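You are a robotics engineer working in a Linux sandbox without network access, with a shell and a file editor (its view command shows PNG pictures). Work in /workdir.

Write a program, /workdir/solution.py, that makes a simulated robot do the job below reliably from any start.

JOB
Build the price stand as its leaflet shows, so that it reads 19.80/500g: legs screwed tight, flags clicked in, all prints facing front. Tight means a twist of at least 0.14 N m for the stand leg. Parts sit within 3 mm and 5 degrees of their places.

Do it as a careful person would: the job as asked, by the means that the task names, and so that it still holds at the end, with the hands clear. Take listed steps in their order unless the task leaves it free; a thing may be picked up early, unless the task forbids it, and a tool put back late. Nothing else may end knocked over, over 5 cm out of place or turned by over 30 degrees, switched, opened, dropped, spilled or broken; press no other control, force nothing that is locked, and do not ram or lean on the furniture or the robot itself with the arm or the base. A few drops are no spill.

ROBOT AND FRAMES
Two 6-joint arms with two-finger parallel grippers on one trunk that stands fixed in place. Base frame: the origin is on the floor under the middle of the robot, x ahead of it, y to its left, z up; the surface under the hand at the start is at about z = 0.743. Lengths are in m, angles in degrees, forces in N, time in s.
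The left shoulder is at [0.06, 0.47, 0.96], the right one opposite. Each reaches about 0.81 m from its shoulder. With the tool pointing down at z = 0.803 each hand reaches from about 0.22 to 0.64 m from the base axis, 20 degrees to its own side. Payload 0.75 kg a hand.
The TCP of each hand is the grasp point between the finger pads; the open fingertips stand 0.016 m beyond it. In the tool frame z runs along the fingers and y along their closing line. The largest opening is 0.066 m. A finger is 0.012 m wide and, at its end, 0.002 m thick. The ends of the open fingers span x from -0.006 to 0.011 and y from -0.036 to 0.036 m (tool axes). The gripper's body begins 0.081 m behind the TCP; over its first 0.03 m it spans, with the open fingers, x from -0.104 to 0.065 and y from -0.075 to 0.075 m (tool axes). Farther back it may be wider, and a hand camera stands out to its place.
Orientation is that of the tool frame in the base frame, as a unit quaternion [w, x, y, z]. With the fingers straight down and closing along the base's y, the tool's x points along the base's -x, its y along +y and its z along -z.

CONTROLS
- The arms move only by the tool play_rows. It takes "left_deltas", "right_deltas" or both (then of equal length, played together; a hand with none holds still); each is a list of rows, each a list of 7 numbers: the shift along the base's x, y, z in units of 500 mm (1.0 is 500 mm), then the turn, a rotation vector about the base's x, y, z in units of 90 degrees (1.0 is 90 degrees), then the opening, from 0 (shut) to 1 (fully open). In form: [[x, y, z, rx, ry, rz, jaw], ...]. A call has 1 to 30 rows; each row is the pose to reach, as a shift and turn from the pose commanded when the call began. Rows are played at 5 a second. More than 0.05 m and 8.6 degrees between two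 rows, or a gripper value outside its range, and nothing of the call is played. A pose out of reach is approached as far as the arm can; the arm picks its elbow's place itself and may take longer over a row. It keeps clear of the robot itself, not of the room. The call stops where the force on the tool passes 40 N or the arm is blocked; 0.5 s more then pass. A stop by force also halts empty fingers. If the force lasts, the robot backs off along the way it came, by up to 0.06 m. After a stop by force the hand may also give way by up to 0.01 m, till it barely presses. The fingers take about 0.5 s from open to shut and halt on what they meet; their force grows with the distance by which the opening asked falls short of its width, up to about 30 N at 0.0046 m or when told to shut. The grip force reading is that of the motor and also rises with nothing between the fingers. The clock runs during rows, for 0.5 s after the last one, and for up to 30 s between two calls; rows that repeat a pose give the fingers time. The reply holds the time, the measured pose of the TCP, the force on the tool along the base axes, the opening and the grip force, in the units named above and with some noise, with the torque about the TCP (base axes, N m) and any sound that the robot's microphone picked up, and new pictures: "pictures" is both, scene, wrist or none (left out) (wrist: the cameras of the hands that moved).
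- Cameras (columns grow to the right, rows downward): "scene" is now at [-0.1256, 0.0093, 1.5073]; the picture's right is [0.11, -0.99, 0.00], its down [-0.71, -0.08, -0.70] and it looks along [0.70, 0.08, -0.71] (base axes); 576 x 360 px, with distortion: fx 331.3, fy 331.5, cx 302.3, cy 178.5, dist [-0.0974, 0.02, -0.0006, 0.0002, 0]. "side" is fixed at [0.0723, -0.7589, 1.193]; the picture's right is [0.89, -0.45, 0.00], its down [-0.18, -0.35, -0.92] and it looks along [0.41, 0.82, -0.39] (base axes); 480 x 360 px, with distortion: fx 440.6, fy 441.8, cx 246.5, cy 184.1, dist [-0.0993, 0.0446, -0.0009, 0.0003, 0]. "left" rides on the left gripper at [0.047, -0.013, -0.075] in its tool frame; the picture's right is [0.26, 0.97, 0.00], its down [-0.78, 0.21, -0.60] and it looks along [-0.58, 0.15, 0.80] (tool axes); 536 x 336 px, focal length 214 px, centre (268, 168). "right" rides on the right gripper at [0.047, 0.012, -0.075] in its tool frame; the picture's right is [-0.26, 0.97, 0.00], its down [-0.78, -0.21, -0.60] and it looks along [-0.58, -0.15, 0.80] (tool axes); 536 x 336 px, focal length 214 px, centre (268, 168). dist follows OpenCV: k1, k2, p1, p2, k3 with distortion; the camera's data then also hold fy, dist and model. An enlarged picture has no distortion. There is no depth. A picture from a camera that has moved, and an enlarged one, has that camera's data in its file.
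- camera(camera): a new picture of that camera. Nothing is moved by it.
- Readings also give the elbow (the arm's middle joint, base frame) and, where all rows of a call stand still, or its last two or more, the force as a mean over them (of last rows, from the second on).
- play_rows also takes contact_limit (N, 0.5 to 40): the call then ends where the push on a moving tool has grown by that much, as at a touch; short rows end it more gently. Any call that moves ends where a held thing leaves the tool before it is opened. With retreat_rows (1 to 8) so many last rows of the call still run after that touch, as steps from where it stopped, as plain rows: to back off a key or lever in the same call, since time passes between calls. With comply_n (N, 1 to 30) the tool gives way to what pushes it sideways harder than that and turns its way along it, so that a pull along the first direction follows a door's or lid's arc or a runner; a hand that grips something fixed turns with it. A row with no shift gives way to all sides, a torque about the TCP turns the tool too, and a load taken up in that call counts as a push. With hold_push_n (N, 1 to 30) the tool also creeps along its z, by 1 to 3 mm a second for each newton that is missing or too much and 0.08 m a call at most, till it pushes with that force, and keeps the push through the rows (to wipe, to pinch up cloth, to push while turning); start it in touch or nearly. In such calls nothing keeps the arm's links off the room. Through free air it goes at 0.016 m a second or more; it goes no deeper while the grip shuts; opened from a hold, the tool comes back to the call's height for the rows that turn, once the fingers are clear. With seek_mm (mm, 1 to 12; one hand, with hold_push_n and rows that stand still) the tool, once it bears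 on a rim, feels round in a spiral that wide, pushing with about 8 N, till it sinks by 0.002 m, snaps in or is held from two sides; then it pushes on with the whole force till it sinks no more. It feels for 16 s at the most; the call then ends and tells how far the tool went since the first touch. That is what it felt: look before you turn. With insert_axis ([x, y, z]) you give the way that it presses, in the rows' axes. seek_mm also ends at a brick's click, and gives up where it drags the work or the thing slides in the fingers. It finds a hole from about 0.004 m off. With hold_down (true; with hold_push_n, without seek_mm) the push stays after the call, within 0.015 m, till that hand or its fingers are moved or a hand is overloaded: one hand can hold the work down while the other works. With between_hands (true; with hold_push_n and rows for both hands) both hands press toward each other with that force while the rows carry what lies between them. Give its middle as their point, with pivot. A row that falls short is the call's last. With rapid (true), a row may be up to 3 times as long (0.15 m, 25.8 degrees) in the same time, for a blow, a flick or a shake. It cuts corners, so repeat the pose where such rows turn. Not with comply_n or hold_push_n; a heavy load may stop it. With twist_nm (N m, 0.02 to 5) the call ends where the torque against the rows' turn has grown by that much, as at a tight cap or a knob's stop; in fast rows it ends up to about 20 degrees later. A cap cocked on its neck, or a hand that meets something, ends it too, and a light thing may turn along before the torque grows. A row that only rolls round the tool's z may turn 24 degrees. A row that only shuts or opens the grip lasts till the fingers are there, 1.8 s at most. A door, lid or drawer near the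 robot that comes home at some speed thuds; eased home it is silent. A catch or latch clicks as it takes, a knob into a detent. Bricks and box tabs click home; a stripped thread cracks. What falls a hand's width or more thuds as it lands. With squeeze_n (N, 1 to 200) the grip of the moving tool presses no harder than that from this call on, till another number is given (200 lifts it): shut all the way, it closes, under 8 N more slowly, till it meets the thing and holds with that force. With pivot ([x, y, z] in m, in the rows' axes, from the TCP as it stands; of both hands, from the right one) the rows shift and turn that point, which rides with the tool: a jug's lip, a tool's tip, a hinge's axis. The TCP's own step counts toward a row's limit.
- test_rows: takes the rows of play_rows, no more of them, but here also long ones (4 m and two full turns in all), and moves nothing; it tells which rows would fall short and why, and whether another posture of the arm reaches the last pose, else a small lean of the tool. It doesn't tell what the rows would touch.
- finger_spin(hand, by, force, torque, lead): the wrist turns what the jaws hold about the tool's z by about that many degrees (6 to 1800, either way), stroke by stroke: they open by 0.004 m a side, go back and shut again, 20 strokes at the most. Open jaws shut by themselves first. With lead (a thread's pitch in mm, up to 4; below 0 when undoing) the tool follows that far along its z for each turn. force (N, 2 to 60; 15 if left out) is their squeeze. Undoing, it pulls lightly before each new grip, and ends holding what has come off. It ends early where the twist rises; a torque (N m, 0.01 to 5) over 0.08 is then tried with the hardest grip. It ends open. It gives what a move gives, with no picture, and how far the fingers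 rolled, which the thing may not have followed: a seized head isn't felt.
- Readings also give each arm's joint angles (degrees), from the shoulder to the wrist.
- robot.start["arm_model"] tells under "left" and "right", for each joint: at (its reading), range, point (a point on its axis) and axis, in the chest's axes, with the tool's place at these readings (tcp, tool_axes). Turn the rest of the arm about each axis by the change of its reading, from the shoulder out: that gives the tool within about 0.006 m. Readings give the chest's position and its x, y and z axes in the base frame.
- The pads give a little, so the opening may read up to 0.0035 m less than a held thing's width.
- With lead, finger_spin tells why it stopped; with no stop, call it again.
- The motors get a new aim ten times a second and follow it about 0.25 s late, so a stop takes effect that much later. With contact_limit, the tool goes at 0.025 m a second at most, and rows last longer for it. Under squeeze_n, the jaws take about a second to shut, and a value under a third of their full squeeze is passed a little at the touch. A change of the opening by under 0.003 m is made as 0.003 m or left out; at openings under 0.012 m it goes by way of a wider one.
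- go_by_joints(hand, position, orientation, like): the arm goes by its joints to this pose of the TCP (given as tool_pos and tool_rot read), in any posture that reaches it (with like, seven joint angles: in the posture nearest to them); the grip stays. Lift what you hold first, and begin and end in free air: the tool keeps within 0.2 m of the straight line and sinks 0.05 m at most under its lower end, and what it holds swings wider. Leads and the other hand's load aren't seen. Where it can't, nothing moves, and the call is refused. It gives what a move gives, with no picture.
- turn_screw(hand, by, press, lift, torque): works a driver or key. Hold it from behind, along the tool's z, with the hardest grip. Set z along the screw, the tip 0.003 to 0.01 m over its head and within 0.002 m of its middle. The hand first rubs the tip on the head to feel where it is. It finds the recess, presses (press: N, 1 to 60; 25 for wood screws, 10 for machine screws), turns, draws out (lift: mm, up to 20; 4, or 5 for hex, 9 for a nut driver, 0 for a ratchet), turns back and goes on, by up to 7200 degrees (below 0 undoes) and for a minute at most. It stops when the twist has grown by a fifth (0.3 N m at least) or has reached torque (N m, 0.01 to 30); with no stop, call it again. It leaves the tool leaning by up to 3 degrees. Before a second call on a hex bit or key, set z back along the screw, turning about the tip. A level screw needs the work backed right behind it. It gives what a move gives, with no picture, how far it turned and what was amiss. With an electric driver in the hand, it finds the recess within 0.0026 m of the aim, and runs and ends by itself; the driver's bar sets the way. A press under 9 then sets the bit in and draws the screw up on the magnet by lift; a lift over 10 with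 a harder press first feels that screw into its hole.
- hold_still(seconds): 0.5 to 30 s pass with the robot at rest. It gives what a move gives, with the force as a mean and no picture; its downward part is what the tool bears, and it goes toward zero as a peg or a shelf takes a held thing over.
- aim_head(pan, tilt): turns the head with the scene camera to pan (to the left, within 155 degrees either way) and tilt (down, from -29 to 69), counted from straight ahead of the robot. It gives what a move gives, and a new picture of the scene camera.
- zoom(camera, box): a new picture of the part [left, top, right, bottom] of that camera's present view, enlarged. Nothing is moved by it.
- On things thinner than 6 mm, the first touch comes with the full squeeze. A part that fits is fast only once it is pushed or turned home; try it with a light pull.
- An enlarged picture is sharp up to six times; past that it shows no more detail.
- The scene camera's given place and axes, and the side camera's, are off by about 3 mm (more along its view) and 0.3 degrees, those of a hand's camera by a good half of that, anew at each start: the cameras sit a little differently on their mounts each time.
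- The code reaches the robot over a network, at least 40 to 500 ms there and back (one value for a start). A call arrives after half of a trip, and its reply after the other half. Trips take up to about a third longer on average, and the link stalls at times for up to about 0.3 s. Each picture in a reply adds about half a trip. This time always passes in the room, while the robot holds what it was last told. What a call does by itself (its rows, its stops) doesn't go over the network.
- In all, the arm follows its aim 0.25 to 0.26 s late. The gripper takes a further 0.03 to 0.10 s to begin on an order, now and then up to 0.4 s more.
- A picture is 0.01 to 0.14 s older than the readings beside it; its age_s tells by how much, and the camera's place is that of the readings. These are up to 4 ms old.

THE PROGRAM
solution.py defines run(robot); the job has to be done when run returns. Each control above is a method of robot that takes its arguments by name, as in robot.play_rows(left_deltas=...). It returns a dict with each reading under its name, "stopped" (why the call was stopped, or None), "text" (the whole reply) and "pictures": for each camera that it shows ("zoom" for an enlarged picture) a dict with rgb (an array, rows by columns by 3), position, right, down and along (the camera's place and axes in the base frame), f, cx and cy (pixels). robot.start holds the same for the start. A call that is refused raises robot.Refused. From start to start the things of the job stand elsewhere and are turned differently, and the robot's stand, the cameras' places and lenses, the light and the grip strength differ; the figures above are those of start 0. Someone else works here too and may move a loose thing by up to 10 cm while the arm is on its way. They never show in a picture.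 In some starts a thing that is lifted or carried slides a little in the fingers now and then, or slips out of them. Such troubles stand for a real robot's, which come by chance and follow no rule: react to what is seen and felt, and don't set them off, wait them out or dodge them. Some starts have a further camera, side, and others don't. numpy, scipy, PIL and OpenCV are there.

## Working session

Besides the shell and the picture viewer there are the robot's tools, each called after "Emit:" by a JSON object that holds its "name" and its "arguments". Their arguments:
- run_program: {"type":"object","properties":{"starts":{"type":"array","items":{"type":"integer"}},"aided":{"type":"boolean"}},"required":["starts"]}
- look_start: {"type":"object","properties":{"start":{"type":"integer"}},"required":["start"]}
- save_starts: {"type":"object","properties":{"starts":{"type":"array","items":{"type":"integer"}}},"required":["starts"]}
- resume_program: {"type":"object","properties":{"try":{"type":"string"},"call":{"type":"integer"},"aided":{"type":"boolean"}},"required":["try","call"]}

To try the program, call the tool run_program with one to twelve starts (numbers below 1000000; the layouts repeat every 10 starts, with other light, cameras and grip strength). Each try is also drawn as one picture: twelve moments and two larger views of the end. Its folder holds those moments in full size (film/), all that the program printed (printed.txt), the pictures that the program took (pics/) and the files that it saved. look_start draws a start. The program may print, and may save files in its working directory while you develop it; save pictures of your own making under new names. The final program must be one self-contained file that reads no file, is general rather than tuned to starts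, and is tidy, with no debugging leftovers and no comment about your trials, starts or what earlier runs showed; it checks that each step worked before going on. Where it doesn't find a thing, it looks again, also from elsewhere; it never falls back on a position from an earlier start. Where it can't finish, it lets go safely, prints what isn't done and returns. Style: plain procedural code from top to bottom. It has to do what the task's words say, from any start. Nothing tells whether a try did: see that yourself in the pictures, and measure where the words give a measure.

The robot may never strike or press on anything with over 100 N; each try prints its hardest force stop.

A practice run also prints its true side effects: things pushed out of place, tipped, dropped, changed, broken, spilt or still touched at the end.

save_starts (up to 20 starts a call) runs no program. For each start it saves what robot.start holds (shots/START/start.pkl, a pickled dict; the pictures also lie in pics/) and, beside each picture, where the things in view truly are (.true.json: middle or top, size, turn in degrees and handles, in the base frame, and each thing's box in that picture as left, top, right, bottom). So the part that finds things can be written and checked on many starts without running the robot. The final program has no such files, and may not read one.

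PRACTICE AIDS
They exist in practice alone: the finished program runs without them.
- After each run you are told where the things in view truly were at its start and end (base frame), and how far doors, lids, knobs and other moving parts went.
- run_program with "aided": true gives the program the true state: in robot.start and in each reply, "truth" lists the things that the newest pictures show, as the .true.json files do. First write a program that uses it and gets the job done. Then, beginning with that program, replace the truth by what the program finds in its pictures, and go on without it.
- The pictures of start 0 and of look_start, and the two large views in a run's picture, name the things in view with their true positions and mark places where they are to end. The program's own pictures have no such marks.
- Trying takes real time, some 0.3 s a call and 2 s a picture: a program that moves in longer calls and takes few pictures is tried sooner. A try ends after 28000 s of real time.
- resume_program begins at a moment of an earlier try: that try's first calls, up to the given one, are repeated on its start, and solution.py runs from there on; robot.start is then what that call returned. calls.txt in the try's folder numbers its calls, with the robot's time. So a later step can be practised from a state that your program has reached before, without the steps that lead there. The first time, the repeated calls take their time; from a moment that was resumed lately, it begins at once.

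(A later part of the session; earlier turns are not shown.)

```bash
cd /workdir; cat src/p4.py; cat src/p7.py
```

```text
# ---------------------------------------------------------------------------- choosing grasps

LIFT, BACK_OFF, FINGER_GAP, GUARD_GAP, HELD_LEEWAY = 35.0, 45.0, 4.5, 3.0, 2.5
LAST_RESORT = 12
SKEWS = {"leg": (), "rail": (10, 18), "card": (3, 5, 7, 10)}
EASY_SKEW = {"rail": 10, "card": 4}
HOLDER_DEPTH = {"card": 17.0, "star": PIN_LENGTH, "round": PIN_LENGTH}


def grasp_table(kind):
    """All grasps of a kind of part, as tool poses in its frame with their width and cost."""
    if kind.startswith("tile"):
        width = float(kind[4:])
        grips = [(EX, 10, (0, 0, 18), 2, 0), (EX, 10, (0, 0, 0), 4, 2),
                 (EY, width, (0, 0, 17), 3, 0.3), (EY, width, (0, 0, 17), 0, 0.8),
                 (EY, width, (0, 0, 0), 3, 0.6), (EY, width, (0, 0, 0), 0, 1.1),
                 (EY, width, (0, 0, -17), 3, 3), (EY, width, (0, 0, -17), 0, 3.5),
                 (EZ, 56, (0, 0, 0), 3, 1.5), (EZ, 56, (0, 0, 0), 0, 2)]
    elif kind == "leg":
        grips = [(EY, 18, (0, 0, 35), 5, 0), (EY, 18, (0, 0, 43), 4, LAST_RESORT),
                 (EY, 28, (0, 0, 8), 4, LAST_RESORT)]
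    elif kind == "rail":
        grips = [(EX, 38, (0, y, 21), 3, abs(y) / 6) for y in (0, -15, 15, -30, 30)]
    elif kind == "card":
        spots = [(0, 111)] + [(s * y, z) for s in (-1, 1)
                              for y, z in ((25, 111), (50, 111), (80, 111), (80, 80))]
        grips = [(EX, 5, (0, y, z), 2, abs(y) / 30) for y, z in spots]
    else:
        grips = [(EX, 5, (0, 0, 118), 5, 0), (EY, 14, (0, 0, 30), 3, 6)]
    poses, widths, costs = [], [], []
    for axis, width, point, depth, cost in grips:
        for z in rot(np.outer(np.arange(0, 360, 10) * DEG, axis)) @ np.roll(axis, 1):
            for y in (axis, -axis):
                R = np.c_[np.cross(y, z), y, z]
                poses.append(pose(point + depth * z - R @ FINGERTIP, R))
                widths.append(width)
                costs.append(cost)
    poses = np.array(poses)
    own = placed_boxes(np.eye(4), SHAPES[kind]["boxes"])
    keep = gaps(apply(poses, PALM_BALLS[:, :3]), PALM_BALLS[:, 3], own) > 4
    return dict(kind=kind, T=poses[keep], width=np.array(widths)[keep], cost=np.array(costs)[keep],
                leeway=np.zeros(keep.sum()))


GRASPS = {kind: grasp_table(kind) for kind in SHAPES if kind not in ("board", "foot")}


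def alike(kind, T):
    """The poses that make no difference to a part's job: a leg may be turned about its axis."""
    if kind != "leg":
        return T[None]
    level = np.arctan2(-T[2, 0], T[2, 1]) + np.pi / 2 if abs(T[2, 2]) < 0.7 else 0
    return T @ turn(EZ, level + np.arange(0, 360, 15 if abs(T[2, 2]) > 0.7 else 180) * DEG)


def stance_costs(hand, T, widths, leeway, boxes):
    """What it costs to come to these tool poses open and to rise from them; inf if it cannot.
    The leeway, in mm and degrees, is how far a pose may eat into the margins."""
    cost, leeway = np.full(len(T), np.inf), np.maximum(leeway, 1.2 * state["daring"])
    k = np.flatnonzero(T[:, 2, 2] < 0.2 + DEG * leeway)
    if len(k) == 0:
        return cost
    q = joints_at(hand, np.stack([T[k], T[k] @ up(-BACK_OFF / 3), T[k] @ up(-BACK_OFF),
                                  up(LIFT) @ T[k]]))
    room = joint_room(q).min(0)
    fine = (room > -DEG * leeway[k]) & (np.nan_to_num(np.ptp(q, axis=0).max(1), nan=9) < 40 * DEG)
    k, q, room = k[fine], q[:, fine], room[fine]
    for width in np.unique(widths[k]):
        balls = tool_balls(hand, min(width + 2 * FINGER_GAP, FULL_OPENING))
        i = np.flatnonzero(widths[k] == width)
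        gap = np.full(len(i), 30.0)
        for stage in q:
            if len(i):
                gap = np.minimum(gap, clearance(hand, stage[i], balls, boxes, False))
                fine = gap > 0.3 - leeway[k[i]]
                i, gap = i[fine], gap[fine]
        tilt = np.arccos(np.clip(-T[k[i], 2, 2], -1, 1))
        cost[k[i]] = (3 * np.maximum(1 - gap / 7, 0) ** 2 + (tilt / (70 * DEG)) ** 2
                      + 1.5 * np.maximum(1 - room[i] / (20 * DEG), 0) ** 2)
    return cost


def grasp_costs(table, T, boxes, wanted=None, skews=(), rolls=()):
    """Cost and tool pose of each hand's grasps of a part at pose T. A skewed or rolled grasp meets
    the part at an angle, and the part swings square as it is gripped and lifted."""
    kind = table["kind"]
    skews, rolls = (np.r_[0, angles, np.negative(angles)] for angles in (skews, rolls))
    angles = np.array([(0, 0, 0, skew, 0, roll) for skew in skews for roll in rolls])
    strain = (angles ** 2).sum(1) / EASY_SKEW.get(kind, 7) ** 2
    leans = twist(angles * DEG, FINGERTIP - (7 if kind == "rail" else 4) * EZ)
    cost = np.full((2, len(table["T"])), np.inf)
    tools, squares = np.zeros((2,) + cost.shape + (4, 4))
    usable = (table["cost"] < LAST_RESORT) | state["daring"]
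    for h, hand in enumerate(HANDS):
        k = np.flatnonzero(usable if wanted is None else usable & wanted[h])
        if len(k):
            square = alike(kind, T)[None] @ table["T"][k, None]
            options = (square[:, :, None] @ leans).reshape(len(k), -1, 4, 4)
            widths, leeway = np.repeat([table["width"][k], table["leeway"][k]], options.shape[1], 1)
            costs = stance_costs(hand, options.reshape(-1, 4, 4), widths, leeway, boxes)
            costs = (costs.reshape(len(k), -1, len(leans)) + strain).reshape(len(k), -1)
            best, each = costs.argmin(1), np.arange(len(k))
            cost[h, k] = costs[each, best] + table["cost"][k] / 2
            tools[h, k], squares[h, k] = options[each, best], square[each, best // len(leans)]
    return cost, tools, squares


def resting_poses(kind):
    """The ways a part can be set down on the origin."""
    if kind.startswith("tile"):
        ways = [(up(28), 30), (up(5) @ turn(EY, 90 * DEG), 45), (up(5) @ turn(EY, -90 * DEG), 45)]
    elif kind == "leg":
        ways = [(np.eye(4), 360), (pose((-30, 0, 13.9)) @ turn(EY, 96.6 * DEG), 45)]
    elif kind == "rail":
        ways = [(np.eye(4), 15)]
    else:
        ways = []
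    return [turn(EZ, a * DEG) @ T for T, step in ways for a in range(0, 360, step)]


def set_down_places(name, boxes):
    """Poses in a holder or on the free part of the board, where a part can wait."""
    kind = parts[name]["kind"]
    if kind in HOLDER_DEPTH:
        others = solids(["board", name])
        return [T for parent, T in seats(kind) if parent == "board" and (
            T[0, 0] > 0.99 or kind != "card") and overlap(kind, T, others) < 0]
    raised = [(T, half) for T, half in boxes if inv(T)[2, 3] + half @ np.abs(T[:3, 2]) > 1]
    grid = np.array([(x, y, 6.0) for x in range(-135, 121, 15) for y in range(-170, 171, 10)])
    free = np.minimum(gaps(grid[:, None], np.array([25.0]), raised) + 25, 48)
    spots, (count, spacing) = [], (200, 14) if kind == "rail" else (12, 65)
    for k in np.argsort(-free + 0.03 * grid[:, 0]):
        if free[k] > 24 and all(np.linalg.norm(grid[k] - spot) > spacing for spot in spots):
            spots.append(grid[k])
    ways = resting_poses(kind)
    poses = np.array([pose(spot * (1, 1, 0)) @ T for spot in spots[:count] for T in ways])
    if len(poses) == 0:
        return []
    balls = part_balls(SHAPES[kind])
    middles = apply(poses, balls[:, :3])
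    return list(poses[(gaps(middles, balls[:, 3], raised) > (3 if state["daring"] else 6))
                      & (middles[:, :, 0].min(1) > -153)])


def first_grasps(name, boxes):
    """The grasps that a part can be taken by now, or the one that it is held by."""
    table = GRASPS[parts[name]["kind"]]
    if held(name):
        hand, grip = parent_of(name), inv(nodes[name]["T"])
        table = dict(table, T=np.vstack([[grip], table["T"]]), cost=np.r_[3, table["cost"]],
                     width=np.r_[parts[name]["width"], table["width"]],
                     leeway=np.r_[HELD_LEEWAY, table["leeway"]])
        costs = np.full((2, len(table["T"])), np.inf)
        costs[HANDS.index(hand), 0] = 0
        return table, costs, *np.tile(where(hand), (2,) + costs.shape + (1, 1))
    free = np.outer([not arms[hand]["held"] for hand in HANDS], np.ones(len(table["T"]), bool))
    sunk = overlap(table["kind"], where(name), solids([name])) > 4
    skews = SKEWS.get(table["kind"], (3, 6) if sunk else (5, 10))
    rolls = (10, 18) if state["daring"] and name.startswith("tile") and is_loose(name) else ()
    return table, *grasp_costs(table, where(name), boxes, free, skews, rolls)


def plan(name, goal, without=(), keep_free=None):
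    """The first step of the cheapest way to bring a part to its goal, with at most three
    set-downs; None if there is no way. With boxes to keep free, the step is a set-down."""
    boxes = obstacles([name, *without])
    table, taking, tools, squares = first_grasps(name, boxes)
    for hand, tool in parts[name]["failed grasps"]:
        h = HANDS.index(hand)
        taking[h] += 4 * (angle(inv(tool) @ tools[h]) < 25 * DEG) * (not held(name))
    if not np.isfinite(taking.min()):
        return None

    def penalty(T):
        return 6 * sum(np.abs(apply(T, EX * 20) - apply(old, EX * 20)).max() < 12
                       for old in parts[name]["failed places"]) * held(name)

    boxes += keep_free or []
    giving = 2 * grasp_costs(table, goal, boxes)[0]
    total = taking + giving + (np.inf if keep_free else penalty(goal))
    target = [goal] * taking.size
    if total.min() > 9 + 6 * held(name):
        places = set_down_places(name, boxes)
        wanted = np.isfinite(taking) | np.isfinite(giving)
        costs = [grasp_costs(table, T, boxes, wanted)[0] for T in places]
        onward = np.array([5 + (cost + giving).min() for cost in costs])
        if places and min(total.min(), (np.min(costs + taking, (1, 2)) + onward).min()) > 20:
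            costs = [grasp_costs(table, T, boxes)[0] for T in places]
            for _ in range(2):
                via = np.min(costs + onward[:, None, None], 0)
                onward = np.minimum(onward, 5 + np.min(costs + via, (1, 2)))
        for T, cost, rest in zip(places, costs, onward):
            own = taking + cost + penalty(T) + (min(rest, 40) if keep_free or held(name) else rest)
            target = [T if better else old for better, old in zip((own < total).ravel(), target)]
            total = np.minimum(own, total)
    if not np.isfinite(total.min()):
        return None
    h, k = np.unravel_index(total.argmin(), total.shape)
    target = target[total.argmin()]
    return dict(hand=HANDS[h], tool=tools[h, k], square=squares[h, k], width=table["width"][k],
                cost=total.min(), target=target, final=target is goal)


# ---------------------------------------------------------------------------- the job
# Each item has the part it goes on, its pose there, and how deep it sinks below the rim.

PLACES = {
    "left leg": ("foot", pose((0, STUD_Y, FOOT_TOP + 5.5)), 6.5),
    "right leg": ("foot", pose((0, -STUD_Y, FOOT_TOP + 5.5)), 6.5),
    "rail": ("foot", up(FOOT_TOP + LEG_SHOULDER), LEG_TOP - LEG_SHOULDER),
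    **{tile: ("rail", pose((POCKET_X, y, RAIL_TOP - POCKET_DEPTH + 28)), POCKET_DEPTH)
       for tile, (y, _) in POCKETS.items()},
    "card": ("rail", pose((SLOT_X, 0, RAIL_TOP - SLOT_DEPTH)), SLOT_DEPTH),
    "star": ("rail", pose((0, HOLE_Y, RAIL_TOP + 2)), PIN_LENGTH - 2),
    "round": ("rail", pose((0, -HOLE_Y, RAIL_TOP + 2)), PIN_LENGTH - 2),
}


def goal_of(item):
    """Where an item is to end, also while the rail is not yet on its legs."""
    parent, place, _ = PLACES[item]
    on_legs = parent == "foot" or parent_of("rail") == "foot"
    return (where(parent) if on_legs else goal_of("rail")) @ place


def part_for(item):
    """The name of the part that is to become an item of the stand; None if it is missing."""
    if not known("foot") or not known("rail"):
        return None
    if item in TILES:
        return tile_named(item)
    if not item.endswith("leg"):
        return item if known(item) else None
    legs = [name for name in parts if parts[name]["kind"] == "leg" and known(name)]
    stud = goal_of(item)[:3, 3]
    away = {name: np.linalg.norm(middle(name) - stud) for name in legs}
    legs = [name for name in legs if parent_of(name) != "foot" or away[name] < 60]
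    return min(legs, key=lambda name: (not held(name), away[name]), default=None)


def is_seated(item):
    name = part_for(item)
    if name is None or held(name):
        return False
    error = inv(goal_of(item)) @ where(name)
    if item.endswith("leg"):
        return np.hypot(*error[:2, 3]) < 3 and error[2, 3] < 3.5 and error[2, 2] > np.cos(9 * DEG)
    loose = {"star": 2.5, "round": 2.5, "card": 1.25}.get(item, 1)
    return np.linalg.norm(error[:3, 3]) < 2.7 * loose and angle(error) < 4.5 * loose * DEG


def lacks_rail(item):
    return PLACES[item][0] == "rail" and not is_seated("rail")


def carry_out(name, step, item=None):
    """Takes a part, or puts the held part where the plan says."""
    if not held(name):
        return take(name, step, lambda: item is None or part_for(item) == name)
    if step["final"]:
        return put(name, *PLACES[item])
    return put(name, "board", step["target"], HOLDER_DEPTH.get(name, 0))


def set_aside(name, keep_free):
    """Sets a part down where it is out of the way and handy for later."""
    items = [item for item in PLACES if part_for(item) == name]
    goal = goal_of(items[0]) if items else where(name)
    for _ in range(6):
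        step = known(name) and not state["search"] and plan(name, goal, keep_free=keep_free)
        if not step:
            return False
        was_held = held(name)
        if carry_out(name, step) and was_held:
            return True
    return False


def room_round(T, kind, margin):
    ends = apply(T, SHAPES[kind]["corners"])
    return placed_boxes(np.eye(4), np.c_[ends.min(0) - margin, ends.max(0) + margin].reshape(1, 6))


def free_hands(but=None):
    """Sets down whatever the hands hold, except one part."""
    for hand in HANDS:
        name = arms[hand]["held"]
        if name and name != but and holds(name):
            set_aside(name, placed_boxes(np.eye(4), SURROUNDINGS))
            if held(name):
                put_back(name)


def in_the_way(name, goal):
    """Yields each loose part whose absence would let a part get to its goal, with the first step
    then. The nearest come first, and last those that are in the way together with others."""
    def distance(other):
        outline = apply(where(other), OUTLINES[parts[other]["kind"]][:, :3])
        return np.linalg.norm(outline[:, None] - (middle(name), goal[:3, 3]), axis=2).min()

    needed = {part_for(item) for item in PLACES if not is_seated(item)} - {None, name}
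    others = sorted(needed, key=distance)
    step = plan(name, goal, others)
    if step is None:
        return
    for other in others:
        alone = plan(name, goal, [other])
        if alone:
            yield other, alone
    for other in sorted(others[::-1], key=lambda other: other not in HOLDER_DEPTH):
        fewer = [each for each in others if each != other]
        also = plan(name, goal, fewer)
        if also:
            others, step = fewer, also
    for other in others:
        yield other, step


def clear_way(name, item):
    """Moves a loose part that keeps the hands from an item or from its place. The card and the
    flags cannot be set down, so one hand holds them up while the other moves the item out."""
    goal = goal_of(item)
    for other, step in in_the_way(name, goal):
        if other not in HOLDER_DEPTH:
            keep_free = [box for T in (where(name), step["target"], goal)
                         for box in room_round(T, parts[name]["kind"], 35)]
            moved = set_aside(other, keep_free + rail_room() * (not state["daring"]))
        else:
            keep_free = room_round(where(other), other, 20)
            arms[step["hand"]]["held"] = name
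            lift = plan(other, where(other))
            arms[step["hand"]]["held"] = None
            moved = (bool(lift) and carry_out(other, lift) and park(lift["hand"])
                     and set_aside(name, keep_free))
        if moved or state["search"] or any(map(held, parts)):
            return moved
    return False


def rail_room():
    """The space that the rail and its tiles will take up, with all that lies below them."""
    room = [(-22, 22, -153, 153, -FOOT_TOP - LEG_SHOULDER, RAIL_TOP),
            (-16, -3, -120, 120, RAIL_TOP, 76)]
    return placed_boxes(goal_of("rail"), np.array(room, float))


def clear_foot_room():
    """Moves the tiles that the foot might topple if it slides while a leg is screwed on."""
    for name in filter(None, map(part_for, POCKETS)):
        if overlap(parts[name]["kind"], where(name), room_round(where("foot"), "foot", 17)) > 0:
            set_aside(name, room_round(where("foot"), "foot", 25) + rail_room())


def clear_rail_room():
    """Moves the tiles that would be under the rail, or hard to reach, once it is on."""
    for name in filter(None, map(part_for, POCKETS)):
        boxes = obstacles([name, "rail"])
        now, later = (first_grasps(name, boxes + more)[1].min() for more in ([], rail_room()))
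        if later > now + 2.5 or overlap(parts[name]["kind"], where(name), rail_room()) > 0:
            set_aside(name, rail_room())


def fit(item):
    """Brings an item to its place, step by step, looking again whenever something is amiss.
    Where no way is found, things are moved aside, and after that the margins are narrowed."""
    setbacks, knocks = 0, state["knocks"]
    for steps in range(30):
        if state["search"] or part_for(item) is None:
            survey()
        name = part_for(item)
        if is_seated(item) or setbacks > 3 or state["knocks"] > knocks + 4 or lacks_rail(item):
            break
        state["daring"] = setbacks >= 1 or steps > 14
        free_hands(but=name)
        if state["search"] or (held(name) and not holds(name)):
            continue
        step = name and plan(name, goal_of(item))
        if step:
            carry_out(name, step, item)
        elif held(name):
            put_back(name)
            setbacks += 0.5
        else:
            setbacks += 0.4 if name and clear_way(name, item) else 1
    state["daring"] = False
    return is_seated(item)


def get_ready(robot):
    """Learns how the cameras sit, finds the board and then all the parts."""
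    begin(robot)
    ahead = np.array([450.0, 0, 750])
    add_node("base", "board", pose(-ahead))
    state["lens"]["scene"], state["search"] = robot.start["pictures"]["scene"], False
    for hand in HANDS:
        set_jaw(hand, FULL_OPENING)
        calibrated = calibrate_mount(hand)
        if park(hand) and not calibrated:
            calibrate_mount(hand)
    for hand in HANDS:
        park(hand)
    shifts = (0, 0, 0), (0, 250, 0), (0, -250, 0), (150, 0, 0)
    if not any(find_board(ahead + shift) for shift in shifts):
        return False
    survey(least=2)
    return True


def fit_leg(item):
    return any(fit(item) and screw(part_for(item), PLACES[item][1][1, 3]) for _ in range(4))


def fit_on_stand(item):
    if not is_seated(item) and fit(item) and item == "card":
        stand_card_upright()
    return is_seated(item)


def look_over_stand():
    """Takes the hands away, looks at each part on the rail, and marks those that are gone."""
    for hand in HANDS:
        park(hand)
    all_in_place()
    for name in [name for name in parts if parent_of(name) == "rail"]:
        region = round_about(middle(name), shape_of(name)["radius"] + 12)
        if look("scene", region, 5, name).get(name, 1) < 0.5:
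            lose(name)


def build():
    """Does the leaflet's steps in their order, and goes over them again till the stand is right.
    Returns what is not done."""
    items = list(PLACES)
    for k, item in enumerate(items[:2]):
        clear_foot_room()
        if not fit_leg(item):
            return items[k:]
    clear_rail_room()
    clicked = False
    for _ in range(5):
        failed = next((item for item in items[2:] if not fit_on_stand(item)), None)
        if failed:
            left = [item for item in items[2:] if lacks_rail(item) or not is_seated(item)]
            if lacks_rail(failed):
                continue
            break
        clicked = clicked or click_flags()
        upright = stand_card_upright()
        look_over_stand()
        checks = {item: is_seated(item) for item in items[2:]}
        checks["clicking the flags in"] = clicked
        checks["standing the card upright"] = (upright and checks["card"]
                                               and abs(card_lean()) < MOST_LEAN)
        left = [step for step, done in checks.items() if not done]
        if not left:
            break
    return left


def run(robot):
    left = ["everything, as the work board was not found"]
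    try:
        if get_ready(robot):
            left = build()
    except robot.Refused as refusal:
        left = [f"the rest of the job, as the robot refused a move ({refusal})"]
    free_hands()
    for hand in HANDS:
        park(hand)
    print("Not done: " + ", ".join(left) if left else "The price stand is built.")
```

```bash
cd /workdir; for s in 125 133 122 108; do echo == $s; tail -25 tmp/w/l$s/log.txt | cut -c1-220; ls tmp/w/l$s; done
```

```text
== 125
### 83 plan -> None cpu 0
### 83 t=294 plan tile30 3 [-33.5  33.9 109.8   0.    0.   -0. ] [tile44]
### 83 plan -> None cpu 0
### 83 t=294 plan tile30 3 [-33.5  33.9 109.8   0.    0.   -0. ] [tile16]
### 83 plan -> None cpu 0
### 83 t=294 plan tile30 3 [-33.5  33.9 109.8   0.    0.   -0. ] [card star tile30 4 tile30 6]
### 83 plan -> {hand=right tool=[ 186.3  -35.4   48.8 -120.6 -107.7  -41.3] width=10.00 cost=3.89 target=[-33.5  33.9 109.8   0.    0.   -0. ] final=True} cpu 0
### 83 t=294 plan tile30 3 [-33.5  33.9 109.8   0.    0.   -0. ] [card tile30 4 tile30 6 tile44]
### 83 plan -> {hand=right tool=[ 186.3  -35.4   48.8 -120.6 -107.7  -41.3] width=10.00 cost=3.89 target=[-33.5  33.9 109.8   0.    0.   -0. ] final=True} cpu 0
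### 83 t=294 plan tile30 3 [-33.5  33.9 109.8   0.    0.   -0. ] [tile30 4 tile30 6 tile44 tile16]
### 83 plan -> None cpu 0
### 83 t=294 plan tile30 3 [-33.5  33.9 109.8   0.    0.   -0. ] [card tile30 4 tile30 6 tile44]
### 83 plan -> {hand=right tool=[ 186.3  -35.4   48.8 -120.6 -107.7  -41.3] width=10.00 cost=3.89 target=[-33.5  33.9 109.8   0.    0.   -0. ] final=True} cpu 0
### 83 t=294 plan tile30 3 [-33.5  33.9 109.8   0.    0.   -0. ] [card tile30 4 tile30 6]
### 83 plan -> {hand=right tool=[ 186.3  -35.4   48.8 -120.6 -107.7  -41.3] width=10.00 cost=3.89 target=[-33.5  33.9 109.8   0.    0.   -0. ] final=True} cpu 0
### 83 t=294 plan tile30 3 [-33.5  33.9 109.8   0.    0.   -0. ] [card tile30 4]
### 83 plan -> {hand=right tool=[ 186.3  -35.4   48.8 -120.6 -107.7  -41.3] width=10.00 cost=3.89 target=[-33.5  33.9 109.8   0.    0.   -0. ] final=True} cpu 0
### 83 t=294 plan tile30 3 [-33.5  33.9 109.8   0.    0.   -0. ] [card]
### 83 plan -> {hand=right tool=[ 186.3  -35.4   48.8 -120.6 -107.7  -41.3] width=10.00 cost=3.89 target=[-33.5  33.9 109.8   0.    0.   -0. ] final=True} cpu 0
### 83 t=294 plan card [139.9  -0.1   1.    0.    0.2   0. ]
### 83 plan -> None cpu 0
## 83 clear_way -> False cpu 2
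# 83 fit -> False cpu 7
PROGRESS nine False
CHECKPOINT end 83
ck_end.pkl
ck_ready.pkl
log.txt
== 133
### 100 plan -> None cpu 0
### 100 t=352 plan tile30 3 [-33.5  33.9 109.8   0.    0.   -0. ] [tile30 6]
### 100 plan -> None cpu 0
### 100 t=352 plan tile30 3 [-33.5  33.9 109.8   0.    0.   -0. ] [tile16]
### 100 plan -> None cpu 0
### 100 t=352 plan tile30 3 [-33.5  33.9 109.8   0.    0.   -0. ] [card star tile30 4 tile44]
### 100 plan -> {hand=right tool=[ 194.8  -45.2   47.3 -135.3  -72.8  -49.2] width=10.00 cost=1.48 target=[-33.5  33.9 109.8   0.    0.   -0. ] final=True} cpu 0
### 100 t=352 plan tile30 3 [-33.5  33.9 109.8   0.    0.   -0. ] [card tile30 4 tile44 tile30 6]
### 100 plan -> {hand=right tool=[ 194.8  -45.2   47.3 -135.3  -72.8  -49.2] width=10.00 cost=1.48 target=[-33.5  33.9 109.8   0.    0.   -0. ] final=True} cpu 0
### 100 t=352 plan tile30 3 [-33.5  33.9 109.8   0.    0.   -0. ] [tile30 4 tile44 tile30 6 tile16]
### 100 plan -> None cpu 0
### 100 t=352 plan tile30 3 [-33.5  33.9 109.8   0.    0.   -0. ] [card tile30 4 tile44 tile30 6]
### 100 plan -> {hand=right tool=[ 194.8  -45.2   47.3 -135.3  -72.8  -49.2] width=10.00 cost=1.48 target=[-33.5  33.9 109.8   0.    0.   -0. ] final=True} cpu 0
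### 100 t=352 plan tile30 3 [-33.5  33.9 109.8   0.    0.   -0. ] [card tile30 4 tile44]
### 100 plan -> {hand=right tool=[ 194.8  -45.2   47.3 -135.3  -72.8  -49.2] width=10.00 cost=1.48 target=[-33.5  33.9 109.8   0.    0.   -0. ] final=True} cpu 0
### 100 t=352 plan tile30 3 [-33.5  33.9 109.8   0.    0.   -0. ] [card tile30 4]
### 100 plan -> {hand=right tool=[ 194.8  -45.2   47.3 -135.3  -72.8  -49.2] width=10.00 cost=1.48 target=[-33.5  33.9 109.8   0.    0.   -0. ] final=True} cpu 0
### 100 t=352 plan tile30 3 [-33.5  33.9 109.8   0.    0.   -0. ] [card]
### 100 plan -> {hand=right tool=[ 194.8  -45.2   47.3 -135.3  -72.8  -49.2] width=10.00 cost=1.48 target=[-33.5  33.9 109.8   0.    0.   -0. ] final=True} cpu 0
### 100 t=352 plan card [139.9  -0.1   1.    0.    0.2   0. ]
### 100 plan -> None cpu 0
## 100 clear_way -> False cpu 2
# 100 fit -> False cpu 6
PROGRESS nine False
CHECKPOINT end 100
ck_end.pkl
ck_ready.pkl
log.txt
== 122
## 111 t=326 grip tile30 5 {hand=right tool=[ 190.2 -114.9   50.4 -167.7   21.6  -29.2] width=10.00 cost=116.67 target=[  60. -130.   28.   -0.   -0. -150.] final=False} <function carry_out.<locals>.<lambda> at 0x7f08a34
  move 112 right 1 miss [-0.  0.  0.] open 19.0  trim [0. 0. 0.] 
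  move 113 right 1 miss [ 0. -0.  0.] open 19.0  trim [ 0. -0. -0.] 
## 113 grip -> False cpu 0
## 113 t=330 plan tile30 5 [-33.5  67.9 109.8   0.    0.   -0. ]
## 113 plan -> {hand=right tool=[ 190.2 -114.9   50.4 -167.7   21.6  -29.2] width=10.00 cost=120.67 target=[  60. -130.   28.   -0.   -0. -150.] final=False} cpu 7
## 113 t=330 grip tile30 5 {hand=right tool=[ 190.2 -114.9   50.4 -167.7   21.6  -29.2] width=10.00 cost=120.67 target=[  60. -130.   28.   -0.   -0. -150.] final=False} <function carry_out.<locals>.<lambda> at 0x7f08a34
  move 114 right 1 miss [-0.  0.  0.] open 19.0  trim [0. 0. 0.] 
  move 115 right 1 miss [ 0. -0.  0.] open 19.0  trim [ 0. -0. -0.] 
## 115 grip -> False cpu 0
## 115 t=334 plan tile30 5 [-33.5  67.9 109.8   0.    0.   -0. ]
## 115 plan -> {hand=right tool=[ 190.2 -114.9   50.4 -167.7   21.6  -29.2] width=10.00 cost=124.67 target=[  60. -130.   28.   -0.   -0. -150.] final=False} cpu 7
## 115 t=334 grip tile30 5 {hand=right tool=[ 190.2 -114.9   50.4 -167.7   21.6  -29.2] width=10.00 cost=124.67 target=[  60. -130.   28.   -0.   -0. -150.] final=False} <function carry_out.<locals>.<lambda> at 0x7f08a34
  move 116 right 1 miss [-0.  0.  0.] open 19.0  trim [0. 0. 0.] 
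  move 117 right 1 miss [ 0. -0.  0.] open 19.0  trim [ 0. -0. -0.] 
## 117 grip -> False cpu 0
## 117 t=338 plan tile30 5 [-33.5  67.9 109.8   0.    0.   -0. ]
## 117 plan -> {hand=right tool=[ 190.2 -114.9   50.4 -167.7   21.6  -29.2] width=10.00 cost=128.67 target=[  60. -130.   28.   -0.   -0. -150.] final=False} cpu 7
## 117 t=338 grip tile30 5 {hand=right tool=[ 190.2 -114.9   50.4 -167.7   21.6  -29.2] width=10.00 cost=128.67 target=[  60. -130.   28.   -0.   -0. -150.] final=False} <function carry_out.<locals>.<lambda> at 0x7f08a34
  move 118 right 1 miss [-0.  0.  0.] open 19.0  trim [0. 0. 0.] 
  move 119 right 1 miss [ 0. -0.  0.] open 19.0  trim [ 0. -0. -0.] 
## 119 grip -> False cpu 0
# 119 fit -> False cpu 205
PROGRESS one False
CHECKPOINT end 119
ck_end.pkl
ck_ready.pkl
log.txt
== 108
### 141 plan -> None cpu 0
### 141 t=493 plan tile30 4 [-33.5 -20.1 109.8   0.    0.   -0. ] [round]
### 141 plan -> None cpu 0
### 141 t=493 plan tile30 4 [-33.5 -20.1 109.8   0.    0.   -0. ] [star]
### 141 plan -> None cpu 0
### 141 t=493 plan tile30 4 [-33.5 -20.1 109.8   0.    0.   -0. ] [tile30 6]
### 141 plan -> None cpu 0
### 141 t=493 plan tile30 4 [-33.5 -20.1 109.8   0.    0.   -0. ] [tile44]
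### 141 plan -> None cpu 0
### 141 t=493 plan tile30 4 [-33.5 -20.1 109.8   0.    0.   -0. ] [card round tile30 6 tile44]
### 141 plan -> {hand=left tool=[198.1  40.3  11.9   9.7 149.4  -7.7] width=56.00 cost=27.61 target=[ -60.  -150.     5.    69.3  -69.3   69.3] final=False} cpu 6
### 141 t=493 plan tile30 4 [-33.5 -20.1 109.8   0.    0.   -0. ] [card tile30 6 tile44]
### 141 plan -> {hand=left tool=[195.6  38.4  10.7  -6.4 139.9   2.3] width=56.00 cost=28.13 target=[120.  160.    5.  100.8 -41.8 100.8] final=False} cpu 6
### 141 t=493 plan tile30 4 [-33.5 -20.1 109.8   0.    0.   -0. ] [tile30 6 tile44]
### 141 plan -> None cpu 0
### 141 t=493 plan tile30 4 [-33.5 -20.1 109.8   0.    0.   -0. ] [card tile30 6]
### 141 plan -> {hand=left tool=[195.6  38.4  10.7  -6.4 139.9   2.3] width=56.00 cost=28.13 target=[120.  160.    5.  100.8 -41.8 100.8] final=False} cpu 6
### 141 t=493 plan tile30 4 [-33.5 -20.1 109.8   0.    0.   -0. ] [card]
### 141 plan -> {hand=left tool=[195.6  38.4  10.7  -6.4 139.9   2.3] width=56.00 cost=28.13 target=[120.  160.    5.  100.8 -41.8 100.8] final=False} cpu 6
### 141 t=493 plan card [139.9  -0.1   1.    0.    0.2   0. ]
### 141 plan -> None cpu 0
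## 141 clear_way -> False cpu 38
# 141 fit -> False cpu 118
PROGRESS eight False
CHECKPOINT end 141
ck_end.pkl
ck_ready.pkl
log.txt
```

```bash
cd /workdir; ls shots | head -30; ls tmp/*.png | head -60
```

```text
0
1
10
11
12
13
14
15
16
17
18
19
2
254
3
4
5
6
7
8
9
tmp/a.png
tmp/a30.png
tmp/a35.png
tmp/b.png
tmp/c.png
tmp/end.png
tmp/end032.png
tmp/m.png
tmp/s.png
tmp/scene.png
tmp/side.png
```

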